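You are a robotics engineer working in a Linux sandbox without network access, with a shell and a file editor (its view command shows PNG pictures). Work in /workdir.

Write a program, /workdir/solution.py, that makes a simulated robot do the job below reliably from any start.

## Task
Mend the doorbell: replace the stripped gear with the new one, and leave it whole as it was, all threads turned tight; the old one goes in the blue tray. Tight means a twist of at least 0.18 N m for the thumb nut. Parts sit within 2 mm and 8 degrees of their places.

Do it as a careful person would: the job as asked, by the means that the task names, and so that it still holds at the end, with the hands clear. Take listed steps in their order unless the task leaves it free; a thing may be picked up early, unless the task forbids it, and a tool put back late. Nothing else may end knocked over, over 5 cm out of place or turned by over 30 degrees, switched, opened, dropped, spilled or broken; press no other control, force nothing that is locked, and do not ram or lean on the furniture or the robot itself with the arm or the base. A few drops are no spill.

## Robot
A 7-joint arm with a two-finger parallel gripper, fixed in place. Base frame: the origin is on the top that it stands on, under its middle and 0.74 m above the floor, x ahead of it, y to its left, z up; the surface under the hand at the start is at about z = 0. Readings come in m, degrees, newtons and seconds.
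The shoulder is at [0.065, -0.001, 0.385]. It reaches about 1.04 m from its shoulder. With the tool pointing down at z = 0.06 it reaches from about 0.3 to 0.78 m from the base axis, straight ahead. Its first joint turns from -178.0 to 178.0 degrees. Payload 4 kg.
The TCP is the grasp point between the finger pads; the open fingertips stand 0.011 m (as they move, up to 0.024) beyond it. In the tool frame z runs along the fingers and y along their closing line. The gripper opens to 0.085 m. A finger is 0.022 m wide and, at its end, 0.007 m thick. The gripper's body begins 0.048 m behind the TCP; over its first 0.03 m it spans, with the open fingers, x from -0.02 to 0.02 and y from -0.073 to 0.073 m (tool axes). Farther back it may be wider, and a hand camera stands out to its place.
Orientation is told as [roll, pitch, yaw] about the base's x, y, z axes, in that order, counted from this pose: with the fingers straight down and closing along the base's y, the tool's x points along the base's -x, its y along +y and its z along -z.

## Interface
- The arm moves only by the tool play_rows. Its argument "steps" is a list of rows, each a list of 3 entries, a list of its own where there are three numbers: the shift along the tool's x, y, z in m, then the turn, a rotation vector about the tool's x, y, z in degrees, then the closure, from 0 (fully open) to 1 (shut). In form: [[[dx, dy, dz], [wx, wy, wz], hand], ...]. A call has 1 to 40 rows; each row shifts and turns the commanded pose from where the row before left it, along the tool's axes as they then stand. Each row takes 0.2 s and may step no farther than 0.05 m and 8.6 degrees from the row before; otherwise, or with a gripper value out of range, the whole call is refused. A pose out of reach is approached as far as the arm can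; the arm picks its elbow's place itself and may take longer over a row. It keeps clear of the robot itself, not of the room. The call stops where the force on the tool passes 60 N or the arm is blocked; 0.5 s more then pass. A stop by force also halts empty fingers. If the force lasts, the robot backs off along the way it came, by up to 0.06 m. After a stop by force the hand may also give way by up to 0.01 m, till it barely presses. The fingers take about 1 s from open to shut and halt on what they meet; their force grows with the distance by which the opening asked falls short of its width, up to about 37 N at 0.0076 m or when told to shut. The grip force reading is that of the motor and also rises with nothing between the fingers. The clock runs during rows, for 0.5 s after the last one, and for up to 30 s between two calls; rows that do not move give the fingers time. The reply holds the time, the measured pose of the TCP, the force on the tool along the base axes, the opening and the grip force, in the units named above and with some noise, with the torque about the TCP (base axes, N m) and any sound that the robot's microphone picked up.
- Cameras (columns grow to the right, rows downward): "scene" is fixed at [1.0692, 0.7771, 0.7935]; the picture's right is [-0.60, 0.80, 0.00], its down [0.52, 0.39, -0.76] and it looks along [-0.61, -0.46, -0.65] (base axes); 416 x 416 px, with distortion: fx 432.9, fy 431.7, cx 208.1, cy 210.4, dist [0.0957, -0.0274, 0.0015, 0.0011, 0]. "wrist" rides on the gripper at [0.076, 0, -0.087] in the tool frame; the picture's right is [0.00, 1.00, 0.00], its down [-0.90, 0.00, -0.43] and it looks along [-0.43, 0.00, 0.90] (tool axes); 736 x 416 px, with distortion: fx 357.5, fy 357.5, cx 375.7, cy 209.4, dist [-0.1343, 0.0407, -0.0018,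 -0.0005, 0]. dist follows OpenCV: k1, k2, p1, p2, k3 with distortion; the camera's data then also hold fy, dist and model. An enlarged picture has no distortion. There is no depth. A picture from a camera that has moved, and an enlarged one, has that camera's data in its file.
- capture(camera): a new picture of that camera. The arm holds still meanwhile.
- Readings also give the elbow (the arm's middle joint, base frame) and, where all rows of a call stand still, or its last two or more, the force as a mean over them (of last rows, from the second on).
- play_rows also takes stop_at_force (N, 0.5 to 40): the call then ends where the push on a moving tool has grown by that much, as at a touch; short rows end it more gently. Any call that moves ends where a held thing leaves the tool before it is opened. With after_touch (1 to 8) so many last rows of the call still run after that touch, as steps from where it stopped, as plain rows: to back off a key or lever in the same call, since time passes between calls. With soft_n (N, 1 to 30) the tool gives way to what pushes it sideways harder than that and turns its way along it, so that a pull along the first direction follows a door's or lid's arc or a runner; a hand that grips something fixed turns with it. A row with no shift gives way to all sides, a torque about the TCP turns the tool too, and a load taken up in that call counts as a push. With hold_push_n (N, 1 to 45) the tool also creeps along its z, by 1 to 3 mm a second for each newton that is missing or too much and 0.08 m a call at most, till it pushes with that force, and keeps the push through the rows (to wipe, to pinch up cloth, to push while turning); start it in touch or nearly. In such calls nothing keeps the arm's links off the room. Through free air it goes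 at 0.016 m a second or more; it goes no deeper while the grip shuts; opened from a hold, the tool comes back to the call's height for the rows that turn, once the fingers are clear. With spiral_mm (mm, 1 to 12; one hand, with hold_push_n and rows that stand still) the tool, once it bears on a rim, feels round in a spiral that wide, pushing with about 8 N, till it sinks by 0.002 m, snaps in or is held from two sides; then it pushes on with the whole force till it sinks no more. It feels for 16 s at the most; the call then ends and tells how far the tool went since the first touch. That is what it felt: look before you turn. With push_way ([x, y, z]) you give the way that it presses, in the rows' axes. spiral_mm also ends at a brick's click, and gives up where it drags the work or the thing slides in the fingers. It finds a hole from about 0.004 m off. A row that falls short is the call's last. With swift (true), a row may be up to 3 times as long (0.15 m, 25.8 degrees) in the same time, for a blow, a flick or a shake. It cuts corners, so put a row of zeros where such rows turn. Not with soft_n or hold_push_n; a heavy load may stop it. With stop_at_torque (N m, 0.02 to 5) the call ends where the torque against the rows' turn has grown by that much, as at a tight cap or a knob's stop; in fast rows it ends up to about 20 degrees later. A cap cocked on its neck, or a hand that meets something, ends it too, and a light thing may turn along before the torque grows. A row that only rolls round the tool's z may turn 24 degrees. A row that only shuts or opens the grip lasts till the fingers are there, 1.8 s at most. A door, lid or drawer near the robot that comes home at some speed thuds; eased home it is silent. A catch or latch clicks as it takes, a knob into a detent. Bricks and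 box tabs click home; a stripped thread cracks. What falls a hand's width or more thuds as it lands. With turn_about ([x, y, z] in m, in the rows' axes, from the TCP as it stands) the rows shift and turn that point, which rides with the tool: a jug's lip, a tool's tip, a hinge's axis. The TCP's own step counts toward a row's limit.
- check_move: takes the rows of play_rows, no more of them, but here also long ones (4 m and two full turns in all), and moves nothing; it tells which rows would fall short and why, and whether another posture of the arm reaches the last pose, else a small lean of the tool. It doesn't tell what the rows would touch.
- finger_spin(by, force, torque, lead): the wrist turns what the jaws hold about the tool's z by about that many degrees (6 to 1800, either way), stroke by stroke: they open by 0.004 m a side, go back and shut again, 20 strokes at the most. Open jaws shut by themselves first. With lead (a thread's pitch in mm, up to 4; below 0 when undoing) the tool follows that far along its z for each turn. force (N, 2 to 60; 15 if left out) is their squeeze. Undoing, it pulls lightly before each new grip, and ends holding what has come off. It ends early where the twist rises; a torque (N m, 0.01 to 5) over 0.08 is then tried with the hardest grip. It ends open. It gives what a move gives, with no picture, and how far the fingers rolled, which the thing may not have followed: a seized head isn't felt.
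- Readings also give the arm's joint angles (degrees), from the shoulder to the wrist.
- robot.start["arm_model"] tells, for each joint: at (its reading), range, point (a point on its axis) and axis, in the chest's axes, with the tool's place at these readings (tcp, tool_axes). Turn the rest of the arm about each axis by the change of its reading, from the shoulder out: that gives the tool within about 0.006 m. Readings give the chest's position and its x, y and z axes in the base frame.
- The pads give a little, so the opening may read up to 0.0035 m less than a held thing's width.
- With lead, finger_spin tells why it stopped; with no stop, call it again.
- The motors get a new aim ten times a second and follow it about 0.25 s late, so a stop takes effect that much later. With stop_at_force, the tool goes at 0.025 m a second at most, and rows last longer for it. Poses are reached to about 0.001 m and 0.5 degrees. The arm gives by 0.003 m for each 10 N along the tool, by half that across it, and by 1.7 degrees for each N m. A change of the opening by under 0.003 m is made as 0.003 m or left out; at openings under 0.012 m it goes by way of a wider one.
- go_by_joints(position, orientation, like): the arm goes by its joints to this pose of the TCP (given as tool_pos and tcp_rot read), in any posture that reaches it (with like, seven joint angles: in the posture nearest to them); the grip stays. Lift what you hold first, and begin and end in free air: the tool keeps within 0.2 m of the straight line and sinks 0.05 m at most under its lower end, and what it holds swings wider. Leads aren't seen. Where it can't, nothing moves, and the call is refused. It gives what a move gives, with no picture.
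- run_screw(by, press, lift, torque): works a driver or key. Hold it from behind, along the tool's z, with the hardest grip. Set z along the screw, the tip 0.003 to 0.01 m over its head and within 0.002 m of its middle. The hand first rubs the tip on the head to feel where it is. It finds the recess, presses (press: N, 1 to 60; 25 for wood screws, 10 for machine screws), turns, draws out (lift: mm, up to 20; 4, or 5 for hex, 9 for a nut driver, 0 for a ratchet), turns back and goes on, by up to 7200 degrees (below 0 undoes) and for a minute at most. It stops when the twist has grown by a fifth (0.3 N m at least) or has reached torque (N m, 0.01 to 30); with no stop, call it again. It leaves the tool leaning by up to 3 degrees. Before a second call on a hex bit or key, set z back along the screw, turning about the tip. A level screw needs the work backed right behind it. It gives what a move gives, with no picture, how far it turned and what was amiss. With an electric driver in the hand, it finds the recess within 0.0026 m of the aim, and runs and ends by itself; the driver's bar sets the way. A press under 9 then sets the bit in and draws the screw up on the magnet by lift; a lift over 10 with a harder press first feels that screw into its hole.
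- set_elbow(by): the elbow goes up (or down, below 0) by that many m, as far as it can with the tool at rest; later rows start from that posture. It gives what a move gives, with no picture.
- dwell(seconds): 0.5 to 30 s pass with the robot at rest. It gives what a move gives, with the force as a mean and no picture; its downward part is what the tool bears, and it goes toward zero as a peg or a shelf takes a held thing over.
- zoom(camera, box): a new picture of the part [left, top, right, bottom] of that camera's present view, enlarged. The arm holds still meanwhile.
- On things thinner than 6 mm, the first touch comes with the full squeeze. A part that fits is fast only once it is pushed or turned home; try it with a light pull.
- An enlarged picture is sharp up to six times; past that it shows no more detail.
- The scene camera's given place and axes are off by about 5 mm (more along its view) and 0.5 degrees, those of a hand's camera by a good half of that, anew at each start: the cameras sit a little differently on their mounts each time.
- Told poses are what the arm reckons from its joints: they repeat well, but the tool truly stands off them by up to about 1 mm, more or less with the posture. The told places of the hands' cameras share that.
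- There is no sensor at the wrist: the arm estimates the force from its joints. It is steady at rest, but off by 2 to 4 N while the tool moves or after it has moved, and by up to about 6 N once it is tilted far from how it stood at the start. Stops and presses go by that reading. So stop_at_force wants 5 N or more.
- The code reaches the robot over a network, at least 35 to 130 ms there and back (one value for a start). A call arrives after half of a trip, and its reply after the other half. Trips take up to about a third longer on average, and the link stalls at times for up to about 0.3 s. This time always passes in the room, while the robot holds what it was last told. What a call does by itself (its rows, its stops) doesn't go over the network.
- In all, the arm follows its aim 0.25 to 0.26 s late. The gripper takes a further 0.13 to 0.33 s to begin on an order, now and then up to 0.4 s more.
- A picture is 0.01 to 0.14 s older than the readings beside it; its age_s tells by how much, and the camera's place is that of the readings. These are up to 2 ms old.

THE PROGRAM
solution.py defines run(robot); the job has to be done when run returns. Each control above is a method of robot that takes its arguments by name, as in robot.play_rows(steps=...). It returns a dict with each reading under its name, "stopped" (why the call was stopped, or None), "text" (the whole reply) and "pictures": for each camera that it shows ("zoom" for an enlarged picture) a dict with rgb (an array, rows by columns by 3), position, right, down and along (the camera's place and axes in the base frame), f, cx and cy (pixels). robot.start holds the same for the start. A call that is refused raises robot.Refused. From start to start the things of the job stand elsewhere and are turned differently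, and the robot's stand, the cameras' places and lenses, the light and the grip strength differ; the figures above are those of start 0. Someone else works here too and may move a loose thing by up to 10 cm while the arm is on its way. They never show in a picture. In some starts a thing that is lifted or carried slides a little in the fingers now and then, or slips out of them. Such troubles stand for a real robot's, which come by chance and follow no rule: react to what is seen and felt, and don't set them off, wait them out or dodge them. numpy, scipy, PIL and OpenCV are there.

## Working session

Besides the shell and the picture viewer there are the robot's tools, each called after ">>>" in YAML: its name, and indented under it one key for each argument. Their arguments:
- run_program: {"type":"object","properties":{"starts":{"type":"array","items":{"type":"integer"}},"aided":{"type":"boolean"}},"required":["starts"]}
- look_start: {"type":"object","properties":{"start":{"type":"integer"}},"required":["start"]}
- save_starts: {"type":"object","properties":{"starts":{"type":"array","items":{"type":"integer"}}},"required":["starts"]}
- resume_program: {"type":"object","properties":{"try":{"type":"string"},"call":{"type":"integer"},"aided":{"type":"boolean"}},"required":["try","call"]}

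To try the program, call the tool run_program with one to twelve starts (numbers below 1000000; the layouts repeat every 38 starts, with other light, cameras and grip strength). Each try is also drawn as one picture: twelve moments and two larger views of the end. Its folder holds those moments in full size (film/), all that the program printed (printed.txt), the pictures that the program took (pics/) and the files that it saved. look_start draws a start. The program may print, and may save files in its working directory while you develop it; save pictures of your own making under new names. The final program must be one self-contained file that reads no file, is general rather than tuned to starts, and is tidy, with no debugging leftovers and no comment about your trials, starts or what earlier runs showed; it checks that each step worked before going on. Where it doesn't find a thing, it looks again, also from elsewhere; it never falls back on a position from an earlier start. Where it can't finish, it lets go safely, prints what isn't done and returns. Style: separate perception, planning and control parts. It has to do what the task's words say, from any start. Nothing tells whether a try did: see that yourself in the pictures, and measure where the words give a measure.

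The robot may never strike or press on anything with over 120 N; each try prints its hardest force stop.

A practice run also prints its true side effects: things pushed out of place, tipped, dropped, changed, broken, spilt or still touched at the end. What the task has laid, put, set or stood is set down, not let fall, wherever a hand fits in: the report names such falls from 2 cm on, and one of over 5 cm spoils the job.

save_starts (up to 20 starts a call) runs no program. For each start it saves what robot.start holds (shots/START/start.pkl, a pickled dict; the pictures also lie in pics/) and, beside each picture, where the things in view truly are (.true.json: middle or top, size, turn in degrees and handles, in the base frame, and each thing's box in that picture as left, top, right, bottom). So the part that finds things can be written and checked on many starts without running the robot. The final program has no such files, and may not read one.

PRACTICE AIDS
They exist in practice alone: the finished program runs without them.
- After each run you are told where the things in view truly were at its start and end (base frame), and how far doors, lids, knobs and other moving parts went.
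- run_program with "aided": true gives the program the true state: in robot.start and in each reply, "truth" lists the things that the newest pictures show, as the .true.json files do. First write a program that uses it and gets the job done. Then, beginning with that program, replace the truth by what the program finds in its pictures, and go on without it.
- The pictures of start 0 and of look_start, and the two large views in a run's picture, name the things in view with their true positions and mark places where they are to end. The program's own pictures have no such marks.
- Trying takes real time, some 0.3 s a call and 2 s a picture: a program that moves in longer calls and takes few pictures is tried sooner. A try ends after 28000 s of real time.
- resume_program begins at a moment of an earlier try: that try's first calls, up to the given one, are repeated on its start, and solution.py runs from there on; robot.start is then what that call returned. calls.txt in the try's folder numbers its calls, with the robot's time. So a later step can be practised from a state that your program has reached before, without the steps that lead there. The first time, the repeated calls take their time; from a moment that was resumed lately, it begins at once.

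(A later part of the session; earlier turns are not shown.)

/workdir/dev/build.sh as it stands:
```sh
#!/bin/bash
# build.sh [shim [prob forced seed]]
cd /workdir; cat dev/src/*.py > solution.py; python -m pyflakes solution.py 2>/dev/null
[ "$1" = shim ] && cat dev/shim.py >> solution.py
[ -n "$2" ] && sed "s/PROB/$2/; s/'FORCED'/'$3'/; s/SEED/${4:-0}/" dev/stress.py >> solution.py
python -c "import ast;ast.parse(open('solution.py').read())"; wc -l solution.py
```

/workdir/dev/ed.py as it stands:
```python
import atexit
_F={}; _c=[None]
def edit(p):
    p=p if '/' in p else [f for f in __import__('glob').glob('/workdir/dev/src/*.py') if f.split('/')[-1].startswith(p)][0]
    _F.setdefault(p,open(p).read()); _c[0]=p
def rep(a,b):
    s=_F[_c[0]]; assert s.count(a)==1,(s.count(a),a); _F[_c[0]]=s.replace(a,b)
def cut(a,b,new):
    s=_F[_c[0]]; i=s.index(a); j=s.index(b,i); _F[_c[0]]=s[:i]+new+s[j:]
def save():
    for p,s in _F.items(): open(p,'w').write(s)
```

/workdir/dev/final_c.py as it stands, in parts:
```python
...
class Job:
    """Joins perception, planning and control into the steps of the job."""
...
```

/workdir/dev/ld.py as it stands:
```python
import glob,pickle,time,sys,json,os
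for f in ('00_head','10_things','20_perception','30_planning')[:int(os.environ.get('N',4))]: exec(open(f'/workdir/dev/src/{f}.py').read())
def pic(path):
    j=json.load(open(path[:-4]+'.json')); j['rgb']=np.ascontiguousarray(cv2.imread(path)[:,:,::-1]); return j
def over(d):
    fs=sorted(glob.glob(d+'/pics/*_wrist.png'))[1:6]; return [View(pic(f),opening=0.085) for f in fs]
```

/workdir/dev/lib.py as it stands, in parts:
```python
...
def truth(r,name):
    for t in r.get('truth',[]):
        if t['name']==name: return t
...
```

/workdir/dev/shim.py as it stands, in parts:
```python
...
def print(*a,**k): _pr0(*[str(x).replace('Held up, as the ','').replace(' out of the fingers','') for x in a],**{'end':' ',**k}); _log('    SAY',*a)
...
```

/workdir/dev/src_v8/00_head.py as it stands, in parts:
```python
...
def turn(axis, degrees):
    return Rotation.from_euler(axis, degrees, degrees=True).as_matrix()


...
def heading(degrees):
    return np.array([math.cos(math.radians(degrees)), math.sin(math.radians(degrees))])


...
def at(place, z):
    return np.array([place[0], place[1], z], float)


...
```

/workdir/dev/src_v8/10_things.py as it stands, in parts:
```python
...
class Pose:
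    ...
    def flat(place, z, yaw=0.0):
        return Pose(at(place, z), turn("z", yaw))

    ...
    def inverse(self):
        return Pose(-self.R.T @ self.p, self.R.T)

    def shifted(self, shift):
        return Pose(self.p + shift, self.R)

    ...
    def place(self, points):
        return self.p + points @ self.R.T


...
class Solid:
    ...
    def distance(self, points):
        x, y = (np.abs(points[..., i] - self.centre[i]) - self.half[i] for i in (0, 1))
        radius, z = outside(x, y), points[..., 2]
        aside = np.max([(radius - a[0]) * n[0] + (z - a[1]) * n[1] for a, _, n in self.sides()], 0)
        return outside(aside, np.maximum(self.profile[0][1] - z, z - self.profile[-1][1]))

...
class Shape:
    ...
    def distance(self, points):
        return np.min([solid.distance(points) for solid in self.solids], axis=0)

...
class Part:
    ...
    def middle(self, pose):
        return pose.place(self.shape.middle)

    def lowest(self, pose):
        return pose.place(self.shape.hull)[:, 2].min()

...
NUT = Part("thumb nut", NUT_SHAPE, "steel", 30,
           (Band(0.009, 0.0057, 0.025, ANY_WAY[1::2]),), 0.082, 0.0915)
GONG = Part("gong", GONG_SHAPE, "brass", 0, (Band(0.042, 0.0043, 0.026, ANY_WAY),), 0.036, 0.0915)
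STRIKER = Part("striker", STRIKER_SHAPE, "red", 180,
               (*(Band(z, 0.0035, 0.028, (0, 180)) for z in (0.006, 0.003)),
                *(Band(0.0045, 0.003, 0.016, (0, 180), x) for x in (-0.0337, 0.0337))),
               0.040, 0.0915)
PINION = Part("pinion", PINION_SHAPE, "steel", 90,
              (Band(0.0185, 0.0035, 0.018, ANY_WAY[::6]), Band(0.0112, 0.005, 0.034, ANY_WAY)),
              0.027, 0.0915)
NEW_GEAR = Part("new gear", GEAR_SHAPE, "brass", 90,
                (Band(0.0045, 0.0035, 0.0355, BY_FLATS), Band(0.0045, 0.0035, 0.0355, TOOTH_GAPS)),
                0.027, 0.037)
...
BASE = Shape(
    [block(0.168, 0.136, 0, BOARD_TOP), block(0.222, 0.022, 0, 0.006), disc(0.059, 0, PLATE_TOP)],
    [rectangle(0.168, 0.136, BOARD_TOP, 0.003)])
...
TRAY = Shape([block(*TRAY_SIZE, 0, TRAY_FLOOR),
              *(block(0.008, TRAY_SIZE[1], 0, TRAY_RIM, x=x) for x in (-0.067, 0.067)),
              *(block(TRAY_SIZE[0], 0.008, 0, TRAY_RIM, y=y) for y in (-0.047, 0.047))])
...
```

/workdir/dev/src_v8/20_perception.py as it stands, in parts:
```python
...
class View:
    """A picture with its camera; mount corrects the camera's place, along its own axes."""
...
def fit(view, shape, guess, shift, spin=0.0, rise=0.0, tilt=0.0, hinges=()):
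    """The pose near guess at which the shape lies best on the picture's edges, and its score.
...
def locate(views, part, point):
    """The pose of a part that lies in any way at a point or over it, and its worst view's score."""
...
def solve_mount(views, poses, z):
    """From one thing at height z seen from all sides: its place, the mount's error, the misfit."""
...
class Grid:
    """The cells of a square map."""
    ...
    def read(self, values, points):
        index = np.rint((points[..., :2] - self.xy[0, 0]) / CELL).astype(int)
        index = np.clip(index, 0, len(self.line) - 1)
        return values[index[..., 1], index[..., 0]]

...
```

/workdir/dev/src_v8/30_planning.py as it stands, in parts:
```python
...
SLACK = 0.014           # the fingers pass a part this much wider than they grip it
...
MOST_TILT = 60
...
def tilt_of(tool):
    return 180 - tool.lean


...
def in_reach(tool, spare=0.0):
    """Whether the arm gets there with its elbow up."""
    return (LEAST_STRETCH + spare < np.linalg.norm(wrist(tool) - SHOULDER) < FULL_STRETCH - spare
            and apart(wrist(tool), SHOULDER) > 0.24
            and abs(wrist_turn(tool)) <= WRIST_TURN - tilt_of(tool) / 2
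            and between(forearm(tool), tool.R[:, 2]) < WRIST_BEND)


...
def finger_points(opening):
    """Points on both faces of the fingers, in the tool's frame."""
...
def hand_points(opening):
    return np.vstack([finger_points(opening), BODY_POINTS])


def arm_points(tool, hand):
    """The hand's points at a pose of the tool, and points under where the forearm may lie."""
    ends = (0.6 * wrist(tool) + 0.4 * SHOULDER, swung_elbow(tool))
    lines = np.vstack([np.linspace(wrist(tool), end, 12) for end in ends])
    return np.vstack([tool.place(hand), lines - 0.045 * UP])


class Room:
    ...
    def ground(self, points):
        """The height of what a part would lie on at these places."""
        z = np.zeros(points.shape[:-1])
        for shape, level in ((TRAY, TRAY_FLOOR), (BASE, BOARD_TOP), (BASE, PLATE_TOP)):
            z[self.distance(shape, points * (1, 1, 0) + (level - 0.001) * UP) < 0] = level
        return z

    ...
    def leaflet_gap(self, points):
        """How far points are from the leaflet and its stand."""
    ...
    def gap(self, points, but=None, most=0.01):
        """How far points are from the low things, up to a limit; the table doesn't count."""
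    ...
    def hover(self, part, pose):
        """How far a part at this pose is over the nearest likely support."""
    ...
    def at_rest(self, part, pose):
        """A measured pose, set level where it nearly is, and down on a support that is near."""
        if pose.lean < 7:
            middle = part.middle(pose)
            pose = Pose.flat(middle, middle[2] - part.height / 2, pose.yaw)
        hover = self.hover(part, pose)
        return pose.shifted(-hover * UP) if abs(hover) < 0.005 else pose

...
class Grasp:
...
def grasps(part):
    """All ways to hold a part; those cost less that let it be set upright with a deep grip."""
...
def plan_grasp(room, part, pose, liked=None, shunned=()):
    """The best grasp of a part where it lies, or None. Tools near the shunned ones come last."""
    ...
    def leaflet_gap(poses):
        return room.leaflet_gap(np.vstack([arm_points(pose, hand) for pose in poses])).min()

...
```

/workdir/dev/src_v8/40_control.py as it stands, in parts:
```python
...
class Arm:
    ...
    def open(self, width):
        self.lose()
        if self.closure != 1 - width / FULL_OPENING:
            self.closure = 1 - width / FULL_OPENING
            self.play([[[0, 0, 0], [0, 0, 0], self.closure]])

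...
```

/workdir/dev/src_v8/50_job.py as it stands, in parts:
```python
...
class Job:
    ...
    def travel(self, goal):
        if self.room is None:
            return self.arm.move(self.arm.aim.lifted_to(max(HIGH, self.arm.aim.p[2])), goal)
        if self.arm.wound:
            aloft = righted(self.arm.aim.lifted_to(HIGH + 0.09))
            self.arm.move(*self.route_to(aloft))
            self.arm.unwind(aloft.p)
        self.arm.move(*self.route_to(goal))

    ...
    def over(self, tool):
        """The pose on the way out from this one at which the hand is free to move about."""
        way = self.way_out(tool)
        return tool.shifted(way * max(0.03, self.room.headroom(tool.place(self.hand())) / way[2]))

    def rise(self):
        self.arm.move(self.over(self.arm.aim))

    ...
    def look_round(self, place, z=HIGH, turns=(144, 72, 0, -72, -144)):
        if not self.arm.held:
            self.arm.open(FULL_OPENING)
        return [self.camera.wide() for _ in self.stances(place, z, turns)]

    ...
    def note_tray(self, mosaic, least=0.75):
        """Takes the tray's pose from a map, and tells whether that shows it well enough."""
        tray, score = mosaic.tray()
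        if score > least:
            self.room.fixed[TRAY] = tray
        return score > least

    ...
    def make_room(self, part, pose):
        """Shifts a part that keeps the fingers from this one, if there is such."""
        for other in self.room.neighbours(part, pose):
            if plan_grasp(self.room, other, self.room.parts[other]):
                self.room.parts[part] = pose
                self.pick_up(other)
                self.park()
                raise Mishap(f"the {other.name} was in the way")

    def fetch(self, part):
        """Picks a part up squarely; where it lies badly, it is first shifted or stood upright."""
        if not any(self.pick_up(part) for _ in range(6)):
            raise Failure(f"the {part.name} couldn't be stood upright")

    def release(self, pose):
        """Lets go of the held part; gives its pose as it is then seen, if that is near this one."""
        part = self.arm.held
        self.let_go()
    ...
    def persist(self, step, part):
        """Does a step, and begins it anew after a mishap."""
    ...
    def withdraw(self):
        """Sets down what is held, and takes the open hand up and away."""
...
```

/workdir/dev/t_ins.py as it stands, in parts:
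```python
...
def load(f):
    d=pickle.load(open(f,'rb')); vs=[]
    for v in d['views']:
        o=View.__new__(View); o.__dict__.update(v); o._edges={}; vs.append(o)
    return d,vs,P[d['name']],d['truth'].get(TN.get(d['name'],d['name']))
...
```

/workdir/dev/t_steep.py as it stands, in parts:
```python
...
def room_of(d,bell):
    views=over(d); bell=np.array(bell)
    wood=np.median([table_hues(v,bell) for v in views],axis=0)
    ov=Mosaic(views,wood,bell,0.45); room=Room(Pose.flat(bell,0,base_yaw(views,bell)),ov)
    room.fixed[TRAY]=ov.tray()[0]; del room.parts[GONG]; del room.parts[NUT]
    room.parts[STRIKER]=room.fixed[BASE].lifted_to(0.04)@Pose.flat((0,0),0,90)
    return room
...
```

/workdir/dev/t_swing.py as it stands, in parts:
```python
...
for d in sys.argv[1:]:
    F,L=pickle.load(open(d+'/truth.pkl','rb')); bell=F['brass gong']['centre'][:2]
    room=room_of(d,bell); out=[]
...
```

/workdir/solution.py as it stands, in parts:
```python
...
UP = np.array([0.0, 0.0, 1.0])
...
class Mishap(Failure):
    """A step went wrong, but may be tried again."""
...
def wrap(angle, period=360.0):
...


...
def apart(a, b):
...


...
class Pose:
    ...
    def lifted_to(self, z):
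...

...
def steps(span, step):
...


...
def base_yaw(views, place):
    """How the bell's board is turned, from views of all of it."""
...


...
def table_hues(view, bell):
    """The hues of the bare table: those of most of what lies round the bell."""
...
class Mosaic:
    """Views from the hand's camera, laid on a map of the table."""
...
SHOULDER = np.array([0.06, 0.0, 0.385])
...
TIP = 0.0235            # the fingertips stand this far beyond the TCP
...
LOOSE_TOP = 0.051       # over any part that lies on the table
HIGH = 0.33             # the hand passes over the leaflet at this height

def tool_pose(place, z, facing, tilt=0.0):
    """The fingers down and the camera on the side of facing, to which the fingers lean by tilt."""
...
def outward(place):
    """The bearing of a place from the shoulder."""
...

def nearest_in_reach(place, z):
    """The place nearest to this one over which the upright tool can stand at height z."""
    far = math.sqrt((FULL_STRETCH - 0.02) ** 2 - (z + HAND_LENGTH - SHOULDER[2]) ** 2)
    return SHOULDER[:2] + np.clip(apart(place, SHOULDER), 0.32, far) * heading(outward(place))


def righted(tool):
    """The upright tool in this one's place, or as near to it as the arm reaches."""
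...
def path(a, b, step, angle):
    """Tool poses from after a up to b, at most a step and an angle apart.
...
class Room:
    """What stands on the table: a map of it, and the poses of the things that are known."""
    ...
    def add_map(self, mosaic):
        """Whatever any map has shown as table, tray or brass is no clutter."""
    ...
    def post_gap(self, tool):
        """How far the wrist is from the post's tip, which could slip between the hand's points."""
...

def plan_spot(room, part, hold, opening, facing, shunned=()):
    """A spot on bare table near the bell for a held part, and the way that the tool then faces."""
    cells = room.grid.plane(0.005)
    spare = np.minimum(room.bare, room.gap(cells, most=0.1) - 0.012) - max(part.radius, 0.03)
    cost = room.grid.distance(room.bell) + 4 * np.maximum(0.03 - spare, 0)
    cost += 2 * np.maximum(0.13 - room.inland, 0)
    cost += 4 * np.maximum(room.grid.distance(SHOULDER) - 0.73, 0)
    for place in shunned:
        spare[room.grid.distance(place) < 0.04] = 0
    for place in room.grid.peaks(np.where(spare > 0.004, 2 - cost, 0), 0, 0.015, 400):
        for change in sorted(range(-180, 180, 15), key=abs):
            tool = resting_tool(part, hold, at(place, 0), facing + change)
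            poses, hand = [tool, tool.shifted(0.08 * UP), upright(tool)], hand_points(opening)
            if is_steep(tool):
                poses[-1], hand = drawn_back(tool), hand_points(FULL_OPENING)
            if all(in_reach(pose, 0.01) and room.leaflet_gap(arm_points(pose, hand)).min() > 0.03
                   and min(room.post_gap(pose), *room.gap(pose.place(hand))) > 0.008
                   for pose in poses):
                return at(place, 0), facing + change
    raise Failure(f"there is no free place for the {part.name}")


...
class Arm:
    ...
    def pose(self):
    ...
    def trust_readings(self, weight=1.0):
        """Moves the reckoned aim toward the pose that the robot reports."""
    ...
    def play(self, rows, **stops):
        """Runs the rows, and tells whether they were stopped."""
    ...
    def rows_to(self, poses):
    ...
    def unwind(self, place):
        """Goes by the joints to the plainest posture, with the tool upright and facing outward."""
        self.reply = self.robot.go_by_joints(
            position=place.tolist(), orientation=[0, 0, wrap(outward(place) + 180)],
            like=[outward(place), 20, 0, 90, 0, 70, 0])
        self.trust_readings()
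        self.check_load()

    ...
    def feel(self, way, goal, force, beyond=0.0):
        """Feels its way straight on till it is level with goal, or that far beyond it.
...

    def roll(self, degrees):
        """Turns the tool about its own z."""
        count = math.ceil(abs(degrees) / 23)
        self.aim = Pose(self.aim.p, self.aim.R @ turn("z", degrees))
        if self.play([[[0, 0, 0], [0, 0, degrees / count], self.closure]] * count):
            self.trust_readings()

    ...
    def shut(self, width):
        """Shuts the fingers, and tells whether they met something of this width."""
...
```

View /workdir/dev/a.png

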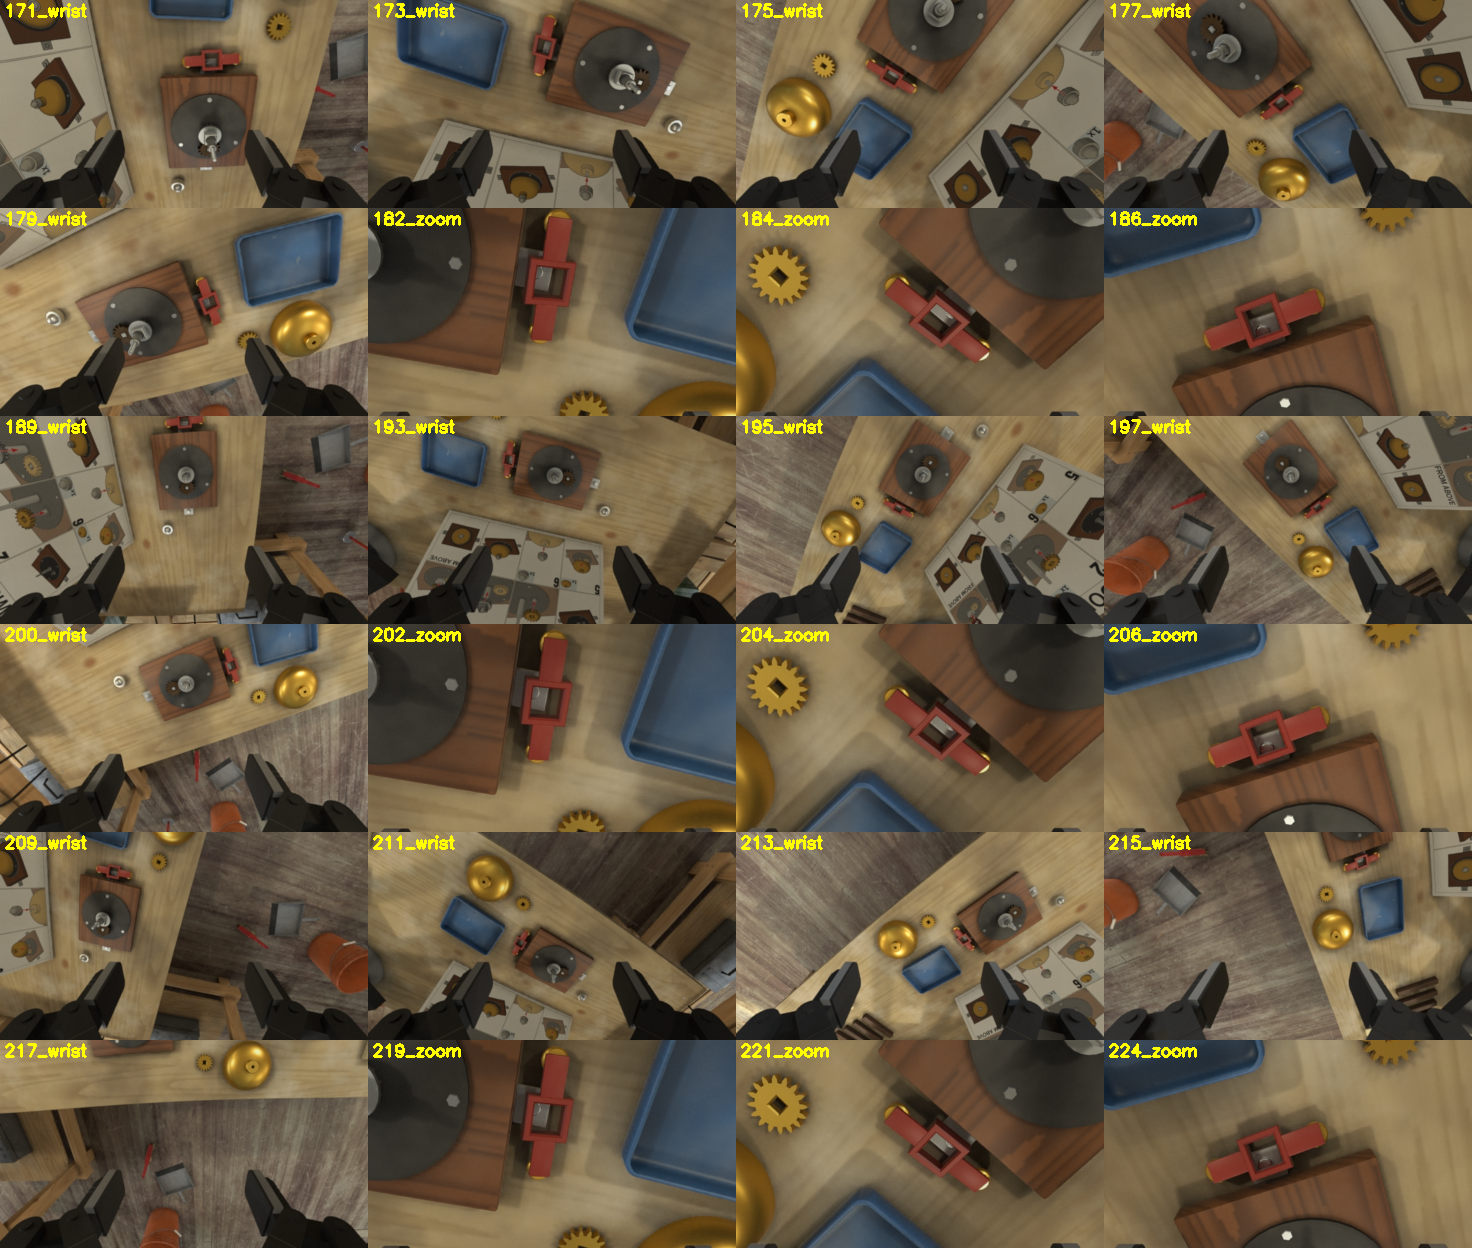

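```bash
cd /workdir && cat > /tmp/t.py <<'E'
__name__='x'
exec(open('/workdir/dev/t_steep.py').read())
d='runs/055_start247'
room=room_of(d,(0.636,-0.127)); print(room.fixed[BASE].yaw)
room.parts={GONG:Pose.flat((0.54,0.119),0),NUT:Pose.flat((0.696,-0.268),0),NEW_GEAR:Pose.flat((0.599,0.047),0),PINION:room.parts[PINION]}
nv=[View(pic(f'{d}/pics/{i:03d}_zoom.png')) for i in (15,17,20)]
guess=Pose.flat((0.636,-0.127),NUT.seat_z)
poses,sc=zip(*(fit(v,NUT.shape,guess,0.014,15,0.01) for v in nv)); ax,mount,mis=solve_mount(nv,poses,NUT.seat_z); print(ax,mount,mis)
vs=[View(pic(f'{d}/pics/{i:03d}_zoom.png'),mount) for i in (182,184,186)]
P,score=locate(vs,STRIKER,np.array([0.564,-0.05,0.005])); print(P.p,P.yaw,P.lean,score,STRIKER.middle(P), room.hover(STRIKER,P))
P=room.at_rest(STRIKER,P); print(P.p, (room.fixed[BASE].inverse()@P).p)
pickle.dump((P.p,P.R),open('/tmp/P.pkl','wb'))
why=collections.Counter()
for g in grasps(STRIKER):
    tool=g.tool(P)
    if not(tilt_of(tool)<MOST_TILT and abs(tool.R[2,1])<0.6): continue
    back=tool.shifted(-0.08*tool.R[:,2])
    if not(in_reach(tool) and in_reach(back)): why['reach',g.width]+=1; continue
    coming=arm_points(tool,hand_points(g.width+SLACK)); coming=np.vstack([coming,coming-0.03*tool.R[:,2]])
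    pts=np.vstack([coming,tool.place(finger_points(g.width))])
    if pts[:,2].min()<0.0005: why['low',g.width]+=1
    elif room.leaflet_gap(pts).min()<0.006: why['leaf',g.width]+=1
    elif room.gap(pts,STRIKER).min()<0.0005: why['gap',g.width,round(room.gap(pts,STRIKER).min(),3)]+=1
    else: why['ok']+=1
print(why)
E
OMP_NUM_THREADS=1 python /tmp/t.py; grep -h "scrap/set_down\|look_at_tray" runs/047_start210/log.txt | cut -c1-170; grep -c unwind runs/047_start210/log.txt
```

```text
136.0
[ 0.63651784 -0.12669421] [0.00232286 0.00194011 0.00099397] 0.00015180798790910555
[ 0.56364165 -0.04832644  0.0138795 ] 47.49720053020595 167.39580272272914 0.13177343 [ 0.5645 -0.049   0.009 ] 0.002053778671898928
[ 0.56364165 -0.04832644  0.01182573] [ 0.10670149 -0.00632869  0.01182573]
Counter({('low', 0.028): 222, ('low', 0.016): 198, ('reach', 0.028): 84, ('reach', 0.016): 64, ('gap', 0.016, np.float64(0.0)): 4, ('gap', 0.028, np.float64(-0.006)): 2})
142 scrap/look_at_tray/travel/move steps=12 t 276.1 [0.2396, -0.1702, 0.1493] [-0.1, 0.0, 177.1] F [-0.6, -1.4, -2.5] Tz -0.15 w 0.0321 j3 -29 j7 -7  
143 capture persist/scrap/look_at_tray/wide
155 scrap/set_down/travel/move steps=12 t 301.6 [0.2402, -0.1592, 0.0748] [0.2, 0.0, 173.7] F [0.0, -2.8, -2.1] Tz -0.15 w 0.0351 j3 -31 j7 -75  
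156 zoom scrap/set_down/check_hold/close
157 persist/scrap/set_down/move steps=1 t 302.9 [0.2415, -0.1596, 0.0745] [0.1, -0.1, 173.7] F [-0.7, -1.2, -1.9] Tz -0.29 w 0.0351 j3 -31 j7 -74  
158 persist/scrap/set_down/feel steps=14 stop_at_forc=6 t 306.2 [0.2413, -0.1599, 0.0283] [0.1, 0.0, 173.8] F [-2.3, -1.9, -1.1] Tz -0.06 w 0.0351 j3 -34 j7 -84 STOP stop
162 scrap/look_at_tray/travel/move steps=10 t 311.7 [0.2418, -0.1591, 0.4205] [0.0, 0.3, 174.0] F [0.4, -2.4, -2.2] Tz -0.1 w 0.0489 j3 -119 j7 7  
163 persist/scrap/look_at_tray/travel/unwind position=[0.24122308843238152, -0.15970967907979314, 0.42000000000000004] orientation=[0, 0, 138.61066914760653] like=[-41.38
164 scrap/look_at_tray/travel/move steps=10 t 319.9 [0.2395, -0.1586, 0.1501] [0.2, 0.0, 173.9] F [-1.5, -2.5, -0.6] Tz -0.14 w 0.0489 j3 -4 j7 25  
165 capture persist/scrap/look_at_tray/wide
1
```

```bash
cd /workdir && grep -c "GRASP none" runs/*/log.txt | grep -v ":0"; echo slips: $(cat runs/0[2-5]*/log.txt | grep -c "slipped out"); for f in $(grep -l "GRASP none" runs/*/log.txt); do echo $f; grep -B1 "GRASP none" $f | grep -v "^--" | cut -c1-150 | head -4; done
```

```text
runs/025_start28/log.txt:7
runs/025_start34/log.txt:4
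runs/025_start35/log.txt:4
runs/035_start38/log.txt:1
runs/038_start152/log.txt:1
runs/038_start166/log.txt:3
runs/039_start174/log.txt:5
runs/039_start178/log.txt:11
slips: 177
runs/025_start28/log.txt
    LOC gear [ 0.3643 -0.0099  0.0182] yaw 18.4 lean 8.9 score 0.050 from [ 0.364 -0.006  0.03 ] cpu 4.1 ERR [ 0.  -3.4 14.1] yaw -1.6 truetilt 0
    GRASP none stripped gear
    LOC gear [ 0.8152 -0.1648  0.0211] yaw 58.9 lean 55.7 score 0.101 from [ 0.814 -0.169  0.026] cpu 5.1 ERR [271.5 220.8  19.4] yaw 16.9 truetilt 0
    GRASP none stripped gear
runs/025_start34/log.txt
    LOC striker [ 0.6361 -0.1726  0.0021] yaw 106.4 lean 0.6 score 0.194 from [ 0.636 -0.174  0.027] cpu 13.7 ERR [0.2 0.4 2.1] yaw -0.6 truetilt 0
    GRASP none striker
    LOC striker [ 0.6361 -0.1732  0.001 ] yaw 106.7 lean 0.3 score 0.189 from [ 0.635 -0.171  0.027] cpu 9.8 ERR [ 0.1 -0.2  1. ] yaw -0.3 truetilt 0
    GRASP none striker
runs/025_start35/log.txt
    LOC striker [0.3444 0.4588 0.0087] yaw 121.8 lean 177.8 score 0.129 from [0.343 0.46  0.027] cpu 11.1 ERR [ 0.2 -0.2 -1.3] yaw 0.8 truetilt 180
    GRASP none striker
    LOC striker [0.3438 0.459  0.0095] yaw 121.4 lean 177.6 score 0.129 from [0.343 0.46  0.027] cpu 10.1 ERR [-0.4 -0.1 -0.5] yaw 0.4 truetilt 180
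    GRASP none striker
runs/035_start38/log.txt
71 rise/move steps=2 t 131.5 [0.7749, 0.2239, 0.0842] [-0.1, 20.1, -161.1] F [1.4, 2.2, -1.2] Tz -0.39 w 0.05 j3 1 j7 3  
    GRASP none new gear
runs/038_start152/log.txt
    LOC gear [0.3929 0.3874 0.0051] yaw 36.8 lean 1.1 score 0.176 from [0.392 0.386 0.008] cpu 8.3 ERR [-0.1  1.5  1.1] yaw 0.8 truetilt 180
    GRASP none stripped gear
runs/038_start166/log.txt
    LOC gong [ 0.7645 -0.1078  0.0401] yaw 0.1 lean 179.6 score 0.289 from [ 0.785 -0.099  0.023] cpu 7.2 ERR [ 1.6 -1.7 -5.9] yaw 0.1 truetilt 180
    GRASP none gong
    GRASP new gear lean 0 w 0.0355 grip 348.75 plain True tilt 0 rest [0. 0.] wt 22 cpu 0.1
    GRASP none new gear
runs/039_start174/log.txt
    LOC gong [ 0.6767 -0.1742  0.0411] yaw 0.3 lean 179.9 score 0.331 from [ 0.688 -0.185  0.023] cpu 8.6 ERR [ 0.7  1.9 -4.9] yaw 0.3 truetilt 180
    GRASP none gong
    LOC gong [ 0.6743 -0.1754  0.0405] yaw 119.9 lean 179.6 score 0.292 from [ 0.685 -0.181  0.023] cpu 8.7 ERR [-1.6  0.7 -5.5] yaw -0.1 truetilt 180
    GRASP none gong
runs/039_start178/log.txt
    LOC gong [ 0.5803 -0.3142  0.0429] yaw -0.0 lean 178.0 score 0.180 from [ 0.591 -0.333  0.023] cpu 6.4 ERR [ 0.   0.4 -3.1] yaw -0.0 truetilt 180
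    GRASP none gong
    GRASP new gear lean 0 w 0.0355 grip 348.75 plain True tilt 0 rest [0. 0.] wt 6 cpu 0.0
    GRASP none new gear
```

```bash
cd /workdir && cat > dev/t_cover.py <<'E'
__name__='x'
exec(open('/workdir/dev/t_steep.py').read())
d=sys.argv[1]
F,L=pickle.load(open(d+'/truth.pkl','rb')); bell=np.array(F['brass gong']['centre'][:2])
room=room_of(d,bell); room.parts={}
room.uncluttered=np.maximum(room.uncluttered,0.05*(room.grid.distance(bell)<0.2))
cases=[(NEW_GEAR,0),(STRIKER,0),(STRIKER,180),(PINION,0),(PINION,180),(PINION,71),(NUT,0),(NUT,133),(NUT,90),(GONG,0)]
rng=np.random.default_rng(0); ims=[]
for part,lean in cases:
    im=np.zeros((300,300,3),np.uint8); pts=Grid(bell,0.3); n=collections.Counter()
    cells=at(bell,0)+np.dstack([*np.meshgrid(np.linspace(-.3,.3,300),np.linspace(.3,-.3,300)),np.full((300,300),0.01)])
    im[(room.distance(BASE,cells)<0)|(room.distance(TRAY,cells)<0)|(room.leaflet_gap(cells)<=0)]=90
    while sum(n.values())<int(sys.argv[2]):
        p=bell+rng.uniform(0.0,0.2)*heading(rng.uniform(0,360)); P=Pose(at(p,0),turn('z',rng.uniform(0,360))@turn('x',lean)@turn('z',rng.uniform(0,360) if part is not STRIKER else 0))
        P=P.shifted(at(p,room.ground(at(p,0))+0.0002)-at(part.middle(P),part.lowest(P))); H=P.place(part.shape.hull)
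        if room.gap(H).min()<0 or room.leaflet_gap(H).min()<=0 or room.gap(part.middle(P)[None]).min()<0: continue
        ok=plan_grasp(room,part,P) is not None
        n['ok' if ok else 'leaf' if room.leaflet_gap(H).min()<0.06 else 'wall']+=1
        cv2.circle(im,(int(150+(p[0]-bell[0])*500),int(150-(p[1]-bell[1])*500)),2,(0,255,0) if ok else (0,0,255),-1)
    cv2.putText(im,f'{part.name} {lean}',(4,14),0,.5,(255,255,255)); ims.append(im); print(d[-3:],part.name,lean,dict(n),flush=True)
cv2.imwrite(sys.argv[3],np.vstack([np.hstack(ims[:5]),np.hstack(ims[5:])]))
E
(OMP_NUM_THREADS=1 timeout 570 python dev/t_cover.py runs/050_start237 80 dev/a.png > /tmp/o1 & OMP_NUM_THREADS=1 timeout 570 python dev/t_cover.py runs/050_start234 80 dev/b.png > /tmp/o2; wait); paste /tmp/o1 /tmp/o2
```

```text
237 new gear 0 {'ok': 77, 'wall': 3}	234 new gear 0 {'ok': 75, 'wall': 4, 'leaf': 1}
237 striker 0 {'ok': 80}	234 striker 0 {'ok': 72, 'wall': 4, 'leaf': 4}
237 striker 180 {'ok': 80}	234 striker 180 {'ok': 73, 'wall': 7}
237 pinion 0 {'ok': 78, 'wall': 2}	234 pinion 0 {'ok': 78, 'wall': 2}
237 pinion 180 {'ok': 79, 'wall': 1}	234 pinion 180 {'ok': 79, 'wall': 1}
237 pinion 71 {'ok': 80}	234 pinion 71 {'ok': 72, 'leaf': 1, 'wall': 7}
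237 thumb nut 0 {'ok': 78, 'wall': 2}	234 thumb nut 0 {'ok': 79, 'wall': 1}
237 thumb nut 133 {'ok': 75, 'wall': 4, 'leaf': 1}	234 thumb nut 133 {'ok': 70, 'leaf': 4, 'wall': 6}
237 thumb nut 90 {'ok': 74, 'wall': 6}	234 thumb nut 90 {'ok': 73, 'leaf': 3, 'wall': 4}
237 gong 0 {'ok': 80}	234 gong 0 {'ok': 80}
```

```bash
cd /workdir && python -c "
import cv2,numpy as np
cv2.imwrite('dev/a.png',np.vstack([cv2.imread('dev/a.png'),cv2.imread('dev/b.png')]))"
```

```text
(no output)
```

View /workdir/dev/a.png

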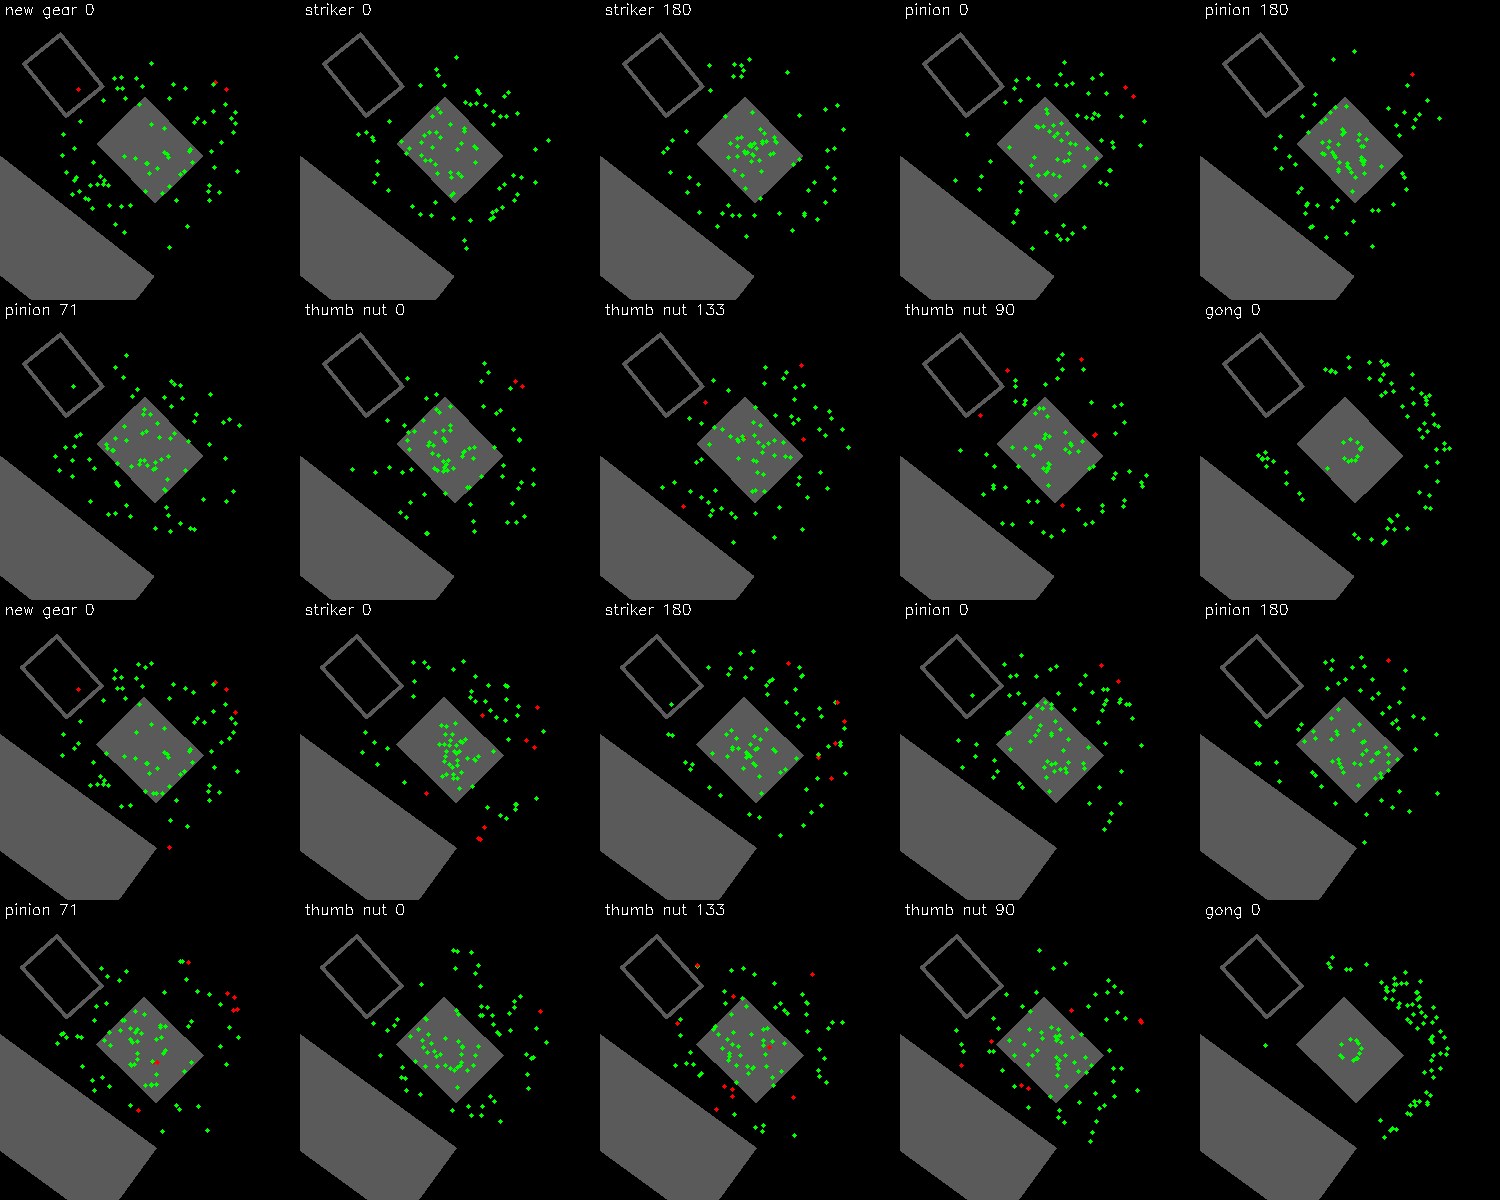

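```bash
cd /workdir && python - <<'E'
exec(open('/workdir/dev/ed.py').read())
edit('30')
rep('''def plan_spot(room''','''def plan_drag(room, part, pose):
    """The shut fingers on top of a part and a shift that brings it into the open, or None."""
    hull, hand = pose.place(part.shape.hull), hand_points(0)
    top = at(part.middle(pose), hull[:, 2].max())
    tools = [tool_pose(top, top[2], outward(top) + angle, tilt) @ Pose.flat((0, 0), -TIP)
             for tilt in (0, 15, 30) for angle in sorted(steps(135, 45), key=abs)]

    def gaps(points):
        return np.minimum(room.gap(points, part, 0.03), room.leaflet_gap(points))

    def is_free(tool):
        return (in_reach(tool, 0.005) and room.post_gap(tool) > 0
                and gaps(arm_points(tool, hand)).min() > 0.001)

    shifts = [at(DRAG * heading(angle), 0) for angle in range(0, 360, 30)]
    for shift in sorted(shifts, key=lambda shift: -gaps(hull + shift).mean()):
        stages = np.linspace(0, shift, 5)[1:]
        if (all(gaps(hull + stage + 0.003 * UP).min() > 0 for stage in stages)
                and plan_grasp(room, part, pose.shifted(shift))):
            for tool in tools:
                if all(is_free(tool.shifted(stage)) for stage in (0, *stages)):
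                    return tool, shift
    return None


def plan_spot(room''')
rep('''HIGH = 0.33 ''','''DRAG = 0.03             # a part is drawn this far from what keeps the fingers off it
HIGH = 0.33 ''')
edit2=None
save()
edit('40')
rep('''        """Goes by the joints to the plainest posture, with the tool upright and facing outward."""
        self.reply = self.robot.go_by_joints(
            position=place.tolist(), orientation=[0, 0, wrap(outward(place) + 180)],
            like=[outward(place), 20, 0, 90, 0, 70, 0])
''','''        """Goes by the joints to the plainest posture, where the robot finds a way to it."""
        with contextlib.suppress(self.robot.Refused):
            self.reply = self.robot.go_by_joints(
                position=place.tolist(), orientation=[0, 0, wrap(outward(place) + 180)],
                like=[outward(place), 20, 0, 90, 0, 70, 0])
''')
rep('''    def roll(self''','''    def drag(self, shift, force):
        """Moves sideways while it presses on what lies under the fingertips."""
        poses = path(self.aim, self.aim.shifted(shift), 0.002, 8)
        self.play(self.rows_to(poses), hold_push_n=force)
        self.trust_readings()

    def roll(self''')
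save()
edit('50')
rep('''            aloft = righted(self.arm.aim.lifted_to(HIGH + 0.09))
''','''            here, z = self.arm.aim, HIGH + 0.09
            aloft = tool_pose(nearest_in_reach(here.p, z, 0.42), z, here.yaw)
''')
rep('''        """Shifts a part that keeps the fingers from this one, if there is such."""
''','''        """Where it can, shifts what keeps the fingers from a part, or draws the part clear."""
''')
rep('''                raise Mishap(f"the {other.name} was in the way")
''','''                raise Mishap(f"the {other.name} was in the way")
        if plan := plan_drag(self.room, part, pose):
            tool, shift = plan
            self.travel(self.over(tool))
            self.arm.shut(0)
            if self.arm.feel(tool.R[:, 2], tool, 6, 0.004) < 0.006:
                self.arm.drag(shift, 6)
            self.rise()
            raise Mishap(f"the {part.name} had to be drawn into the open")
''')
save()
edit('30')
rep('''def nearest_in_reach(place, z):''','''def nearest_in_reach(place, z, near=0.32):''')
rep('''np.clip(apart(place, SHOULDER), 0.32, far)''','''np.clip(apart(place, SHOULDER), near, far)''')
save()
E
cat > dev/x11.py <<'E'

class _R:
    def __init__(s,r):
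        s._r=r; s.Refused=r.Refused; s.start={**r.start,'pictures':r.capture(camera='wrist')['pictures']}
    def __getattr__(s,n): return getattr(s._r,n)
def _run(robot):
    robot=_R(robot); job=Job(robot); arm=job.arm
    bell=np.array((0.6365,-0.1267)); job.camera.mount=np.array([0.00232,0.00194,0.00099])
    views=job.look_round(bell)
    job.wood=np.median([table_hues(v,bell) for v in views],axis=0)
    ov=Mosaic(views,job.wood,bell,0.45)
    job.room=room=Room(Pose.flat(bell,0,base_yaw(views,bell)),ov)
    job.note_tray(ov,0.3)
    room.parts={GONG:Pose.flat((0.54,0.119),0),NUT:Pose.flat((0.696,-0.268),0),NEW_GEAR:Pose.flat((0.599,0.047),0),PINION:room.parts[PINION]}
    room.known=np.maximum(room.known,room.grid.distance((0.564,-0.05))<0.05); room.add_map(ov)
    job.grips[STRIKER.shape]=0; job.seats[STRIKER.shape]=Pose.flat(bell,0.04,45)
    try:
        job.persist(job.lay_aside,STRIKER); print('done')
    except Failure as f: print('FAIL',f)
    job.withdraw()
E
dev/build.sh shim; cat dev/x11.py >> solution.py; sed -n 134,146p runs/055_start247/calls.txt
```

```text
1988 solution.py
134 256.3 s zoom
135 260.4 s play_rows
136 263.0 s play_rows
137 264.4 s play_rows
138 266.5 s play_rows
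139 268.3 s play_rows
140 271.1 s play_rows
141 271.2 s capture
142 273.8 s play_rows
143 273.9 s capture
144 276.6 s play_rows
145 276.6 s capture
146 279.2 s play_rows
```

>>> resume_program:
  try: "runs/055_start247"
  call: 140
  aided: true

```text
start 247: the program ran to its end; ended at 755 s after 183 calls; force stops 0; side effects: none; picture: runs/057_start247/film.png
truly, at the start (base frame, m): new gear middle [0.768, -0.128, 0.004], turned 38.0 degrees; brass gong middle [0.636, -0.127, 0.059], turned 135.0 degrees; thumb nut middle [0.636, -0.127, 0.094], turned 135.0 degrees; scrap top [0.46, 0.021, 0.004], turned 131.0 degrees; leaflet middle [0.435, -0.284, 0.133], turned 135.0 degrees; blue tray middle [0.46, 0.021, 0.013], turned 131.0 degrees
truly, at the end (base frame, m): new gear middle [0.599, 0.047, 0.004], turned 38.0 degrees; steel pinion middle [0.636, -0.127, 0.039], turned 135.0 degrees; red striker middle [0.38, 0.0, 0.014], turned 159.0 degrees; brass gong middle [0.54, 0.119, 0.023], turned 134.0 degrees; thumb nut middle [0.696, -0.268, 0.012], turned -136.0 degrees; stripped gear middle [0.657, -0.148, 0.031], turned 135.0 degrees; scrap top [0.46, 0.021, 0.004], turned 131.0 degrees; blue tray middle [0.46, 0.021, 0.013], turned 131.0 degrees; leaflet middle [0.435, -0.284, 0.133], turned 135.0 degrees; walnut strip middle [0.194, 0.174, 0.01], turned -135.0 degrees; maple block middle [0.298, 0.289, 0.01], turned -135.0 degrees; walnut strip middle [0.156, 0.211, 0.01], turned -134.0 degrees; walnut strip middle [0.119, 0.249, 0.01], turned -134.0 degrees; maple block middle [0.247, 0.34, 0.01], turned -134.0 degrees
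striker had to be drawn into the open. striker had to be drawn into the open. FAIL the striker wasn't found within reach
```

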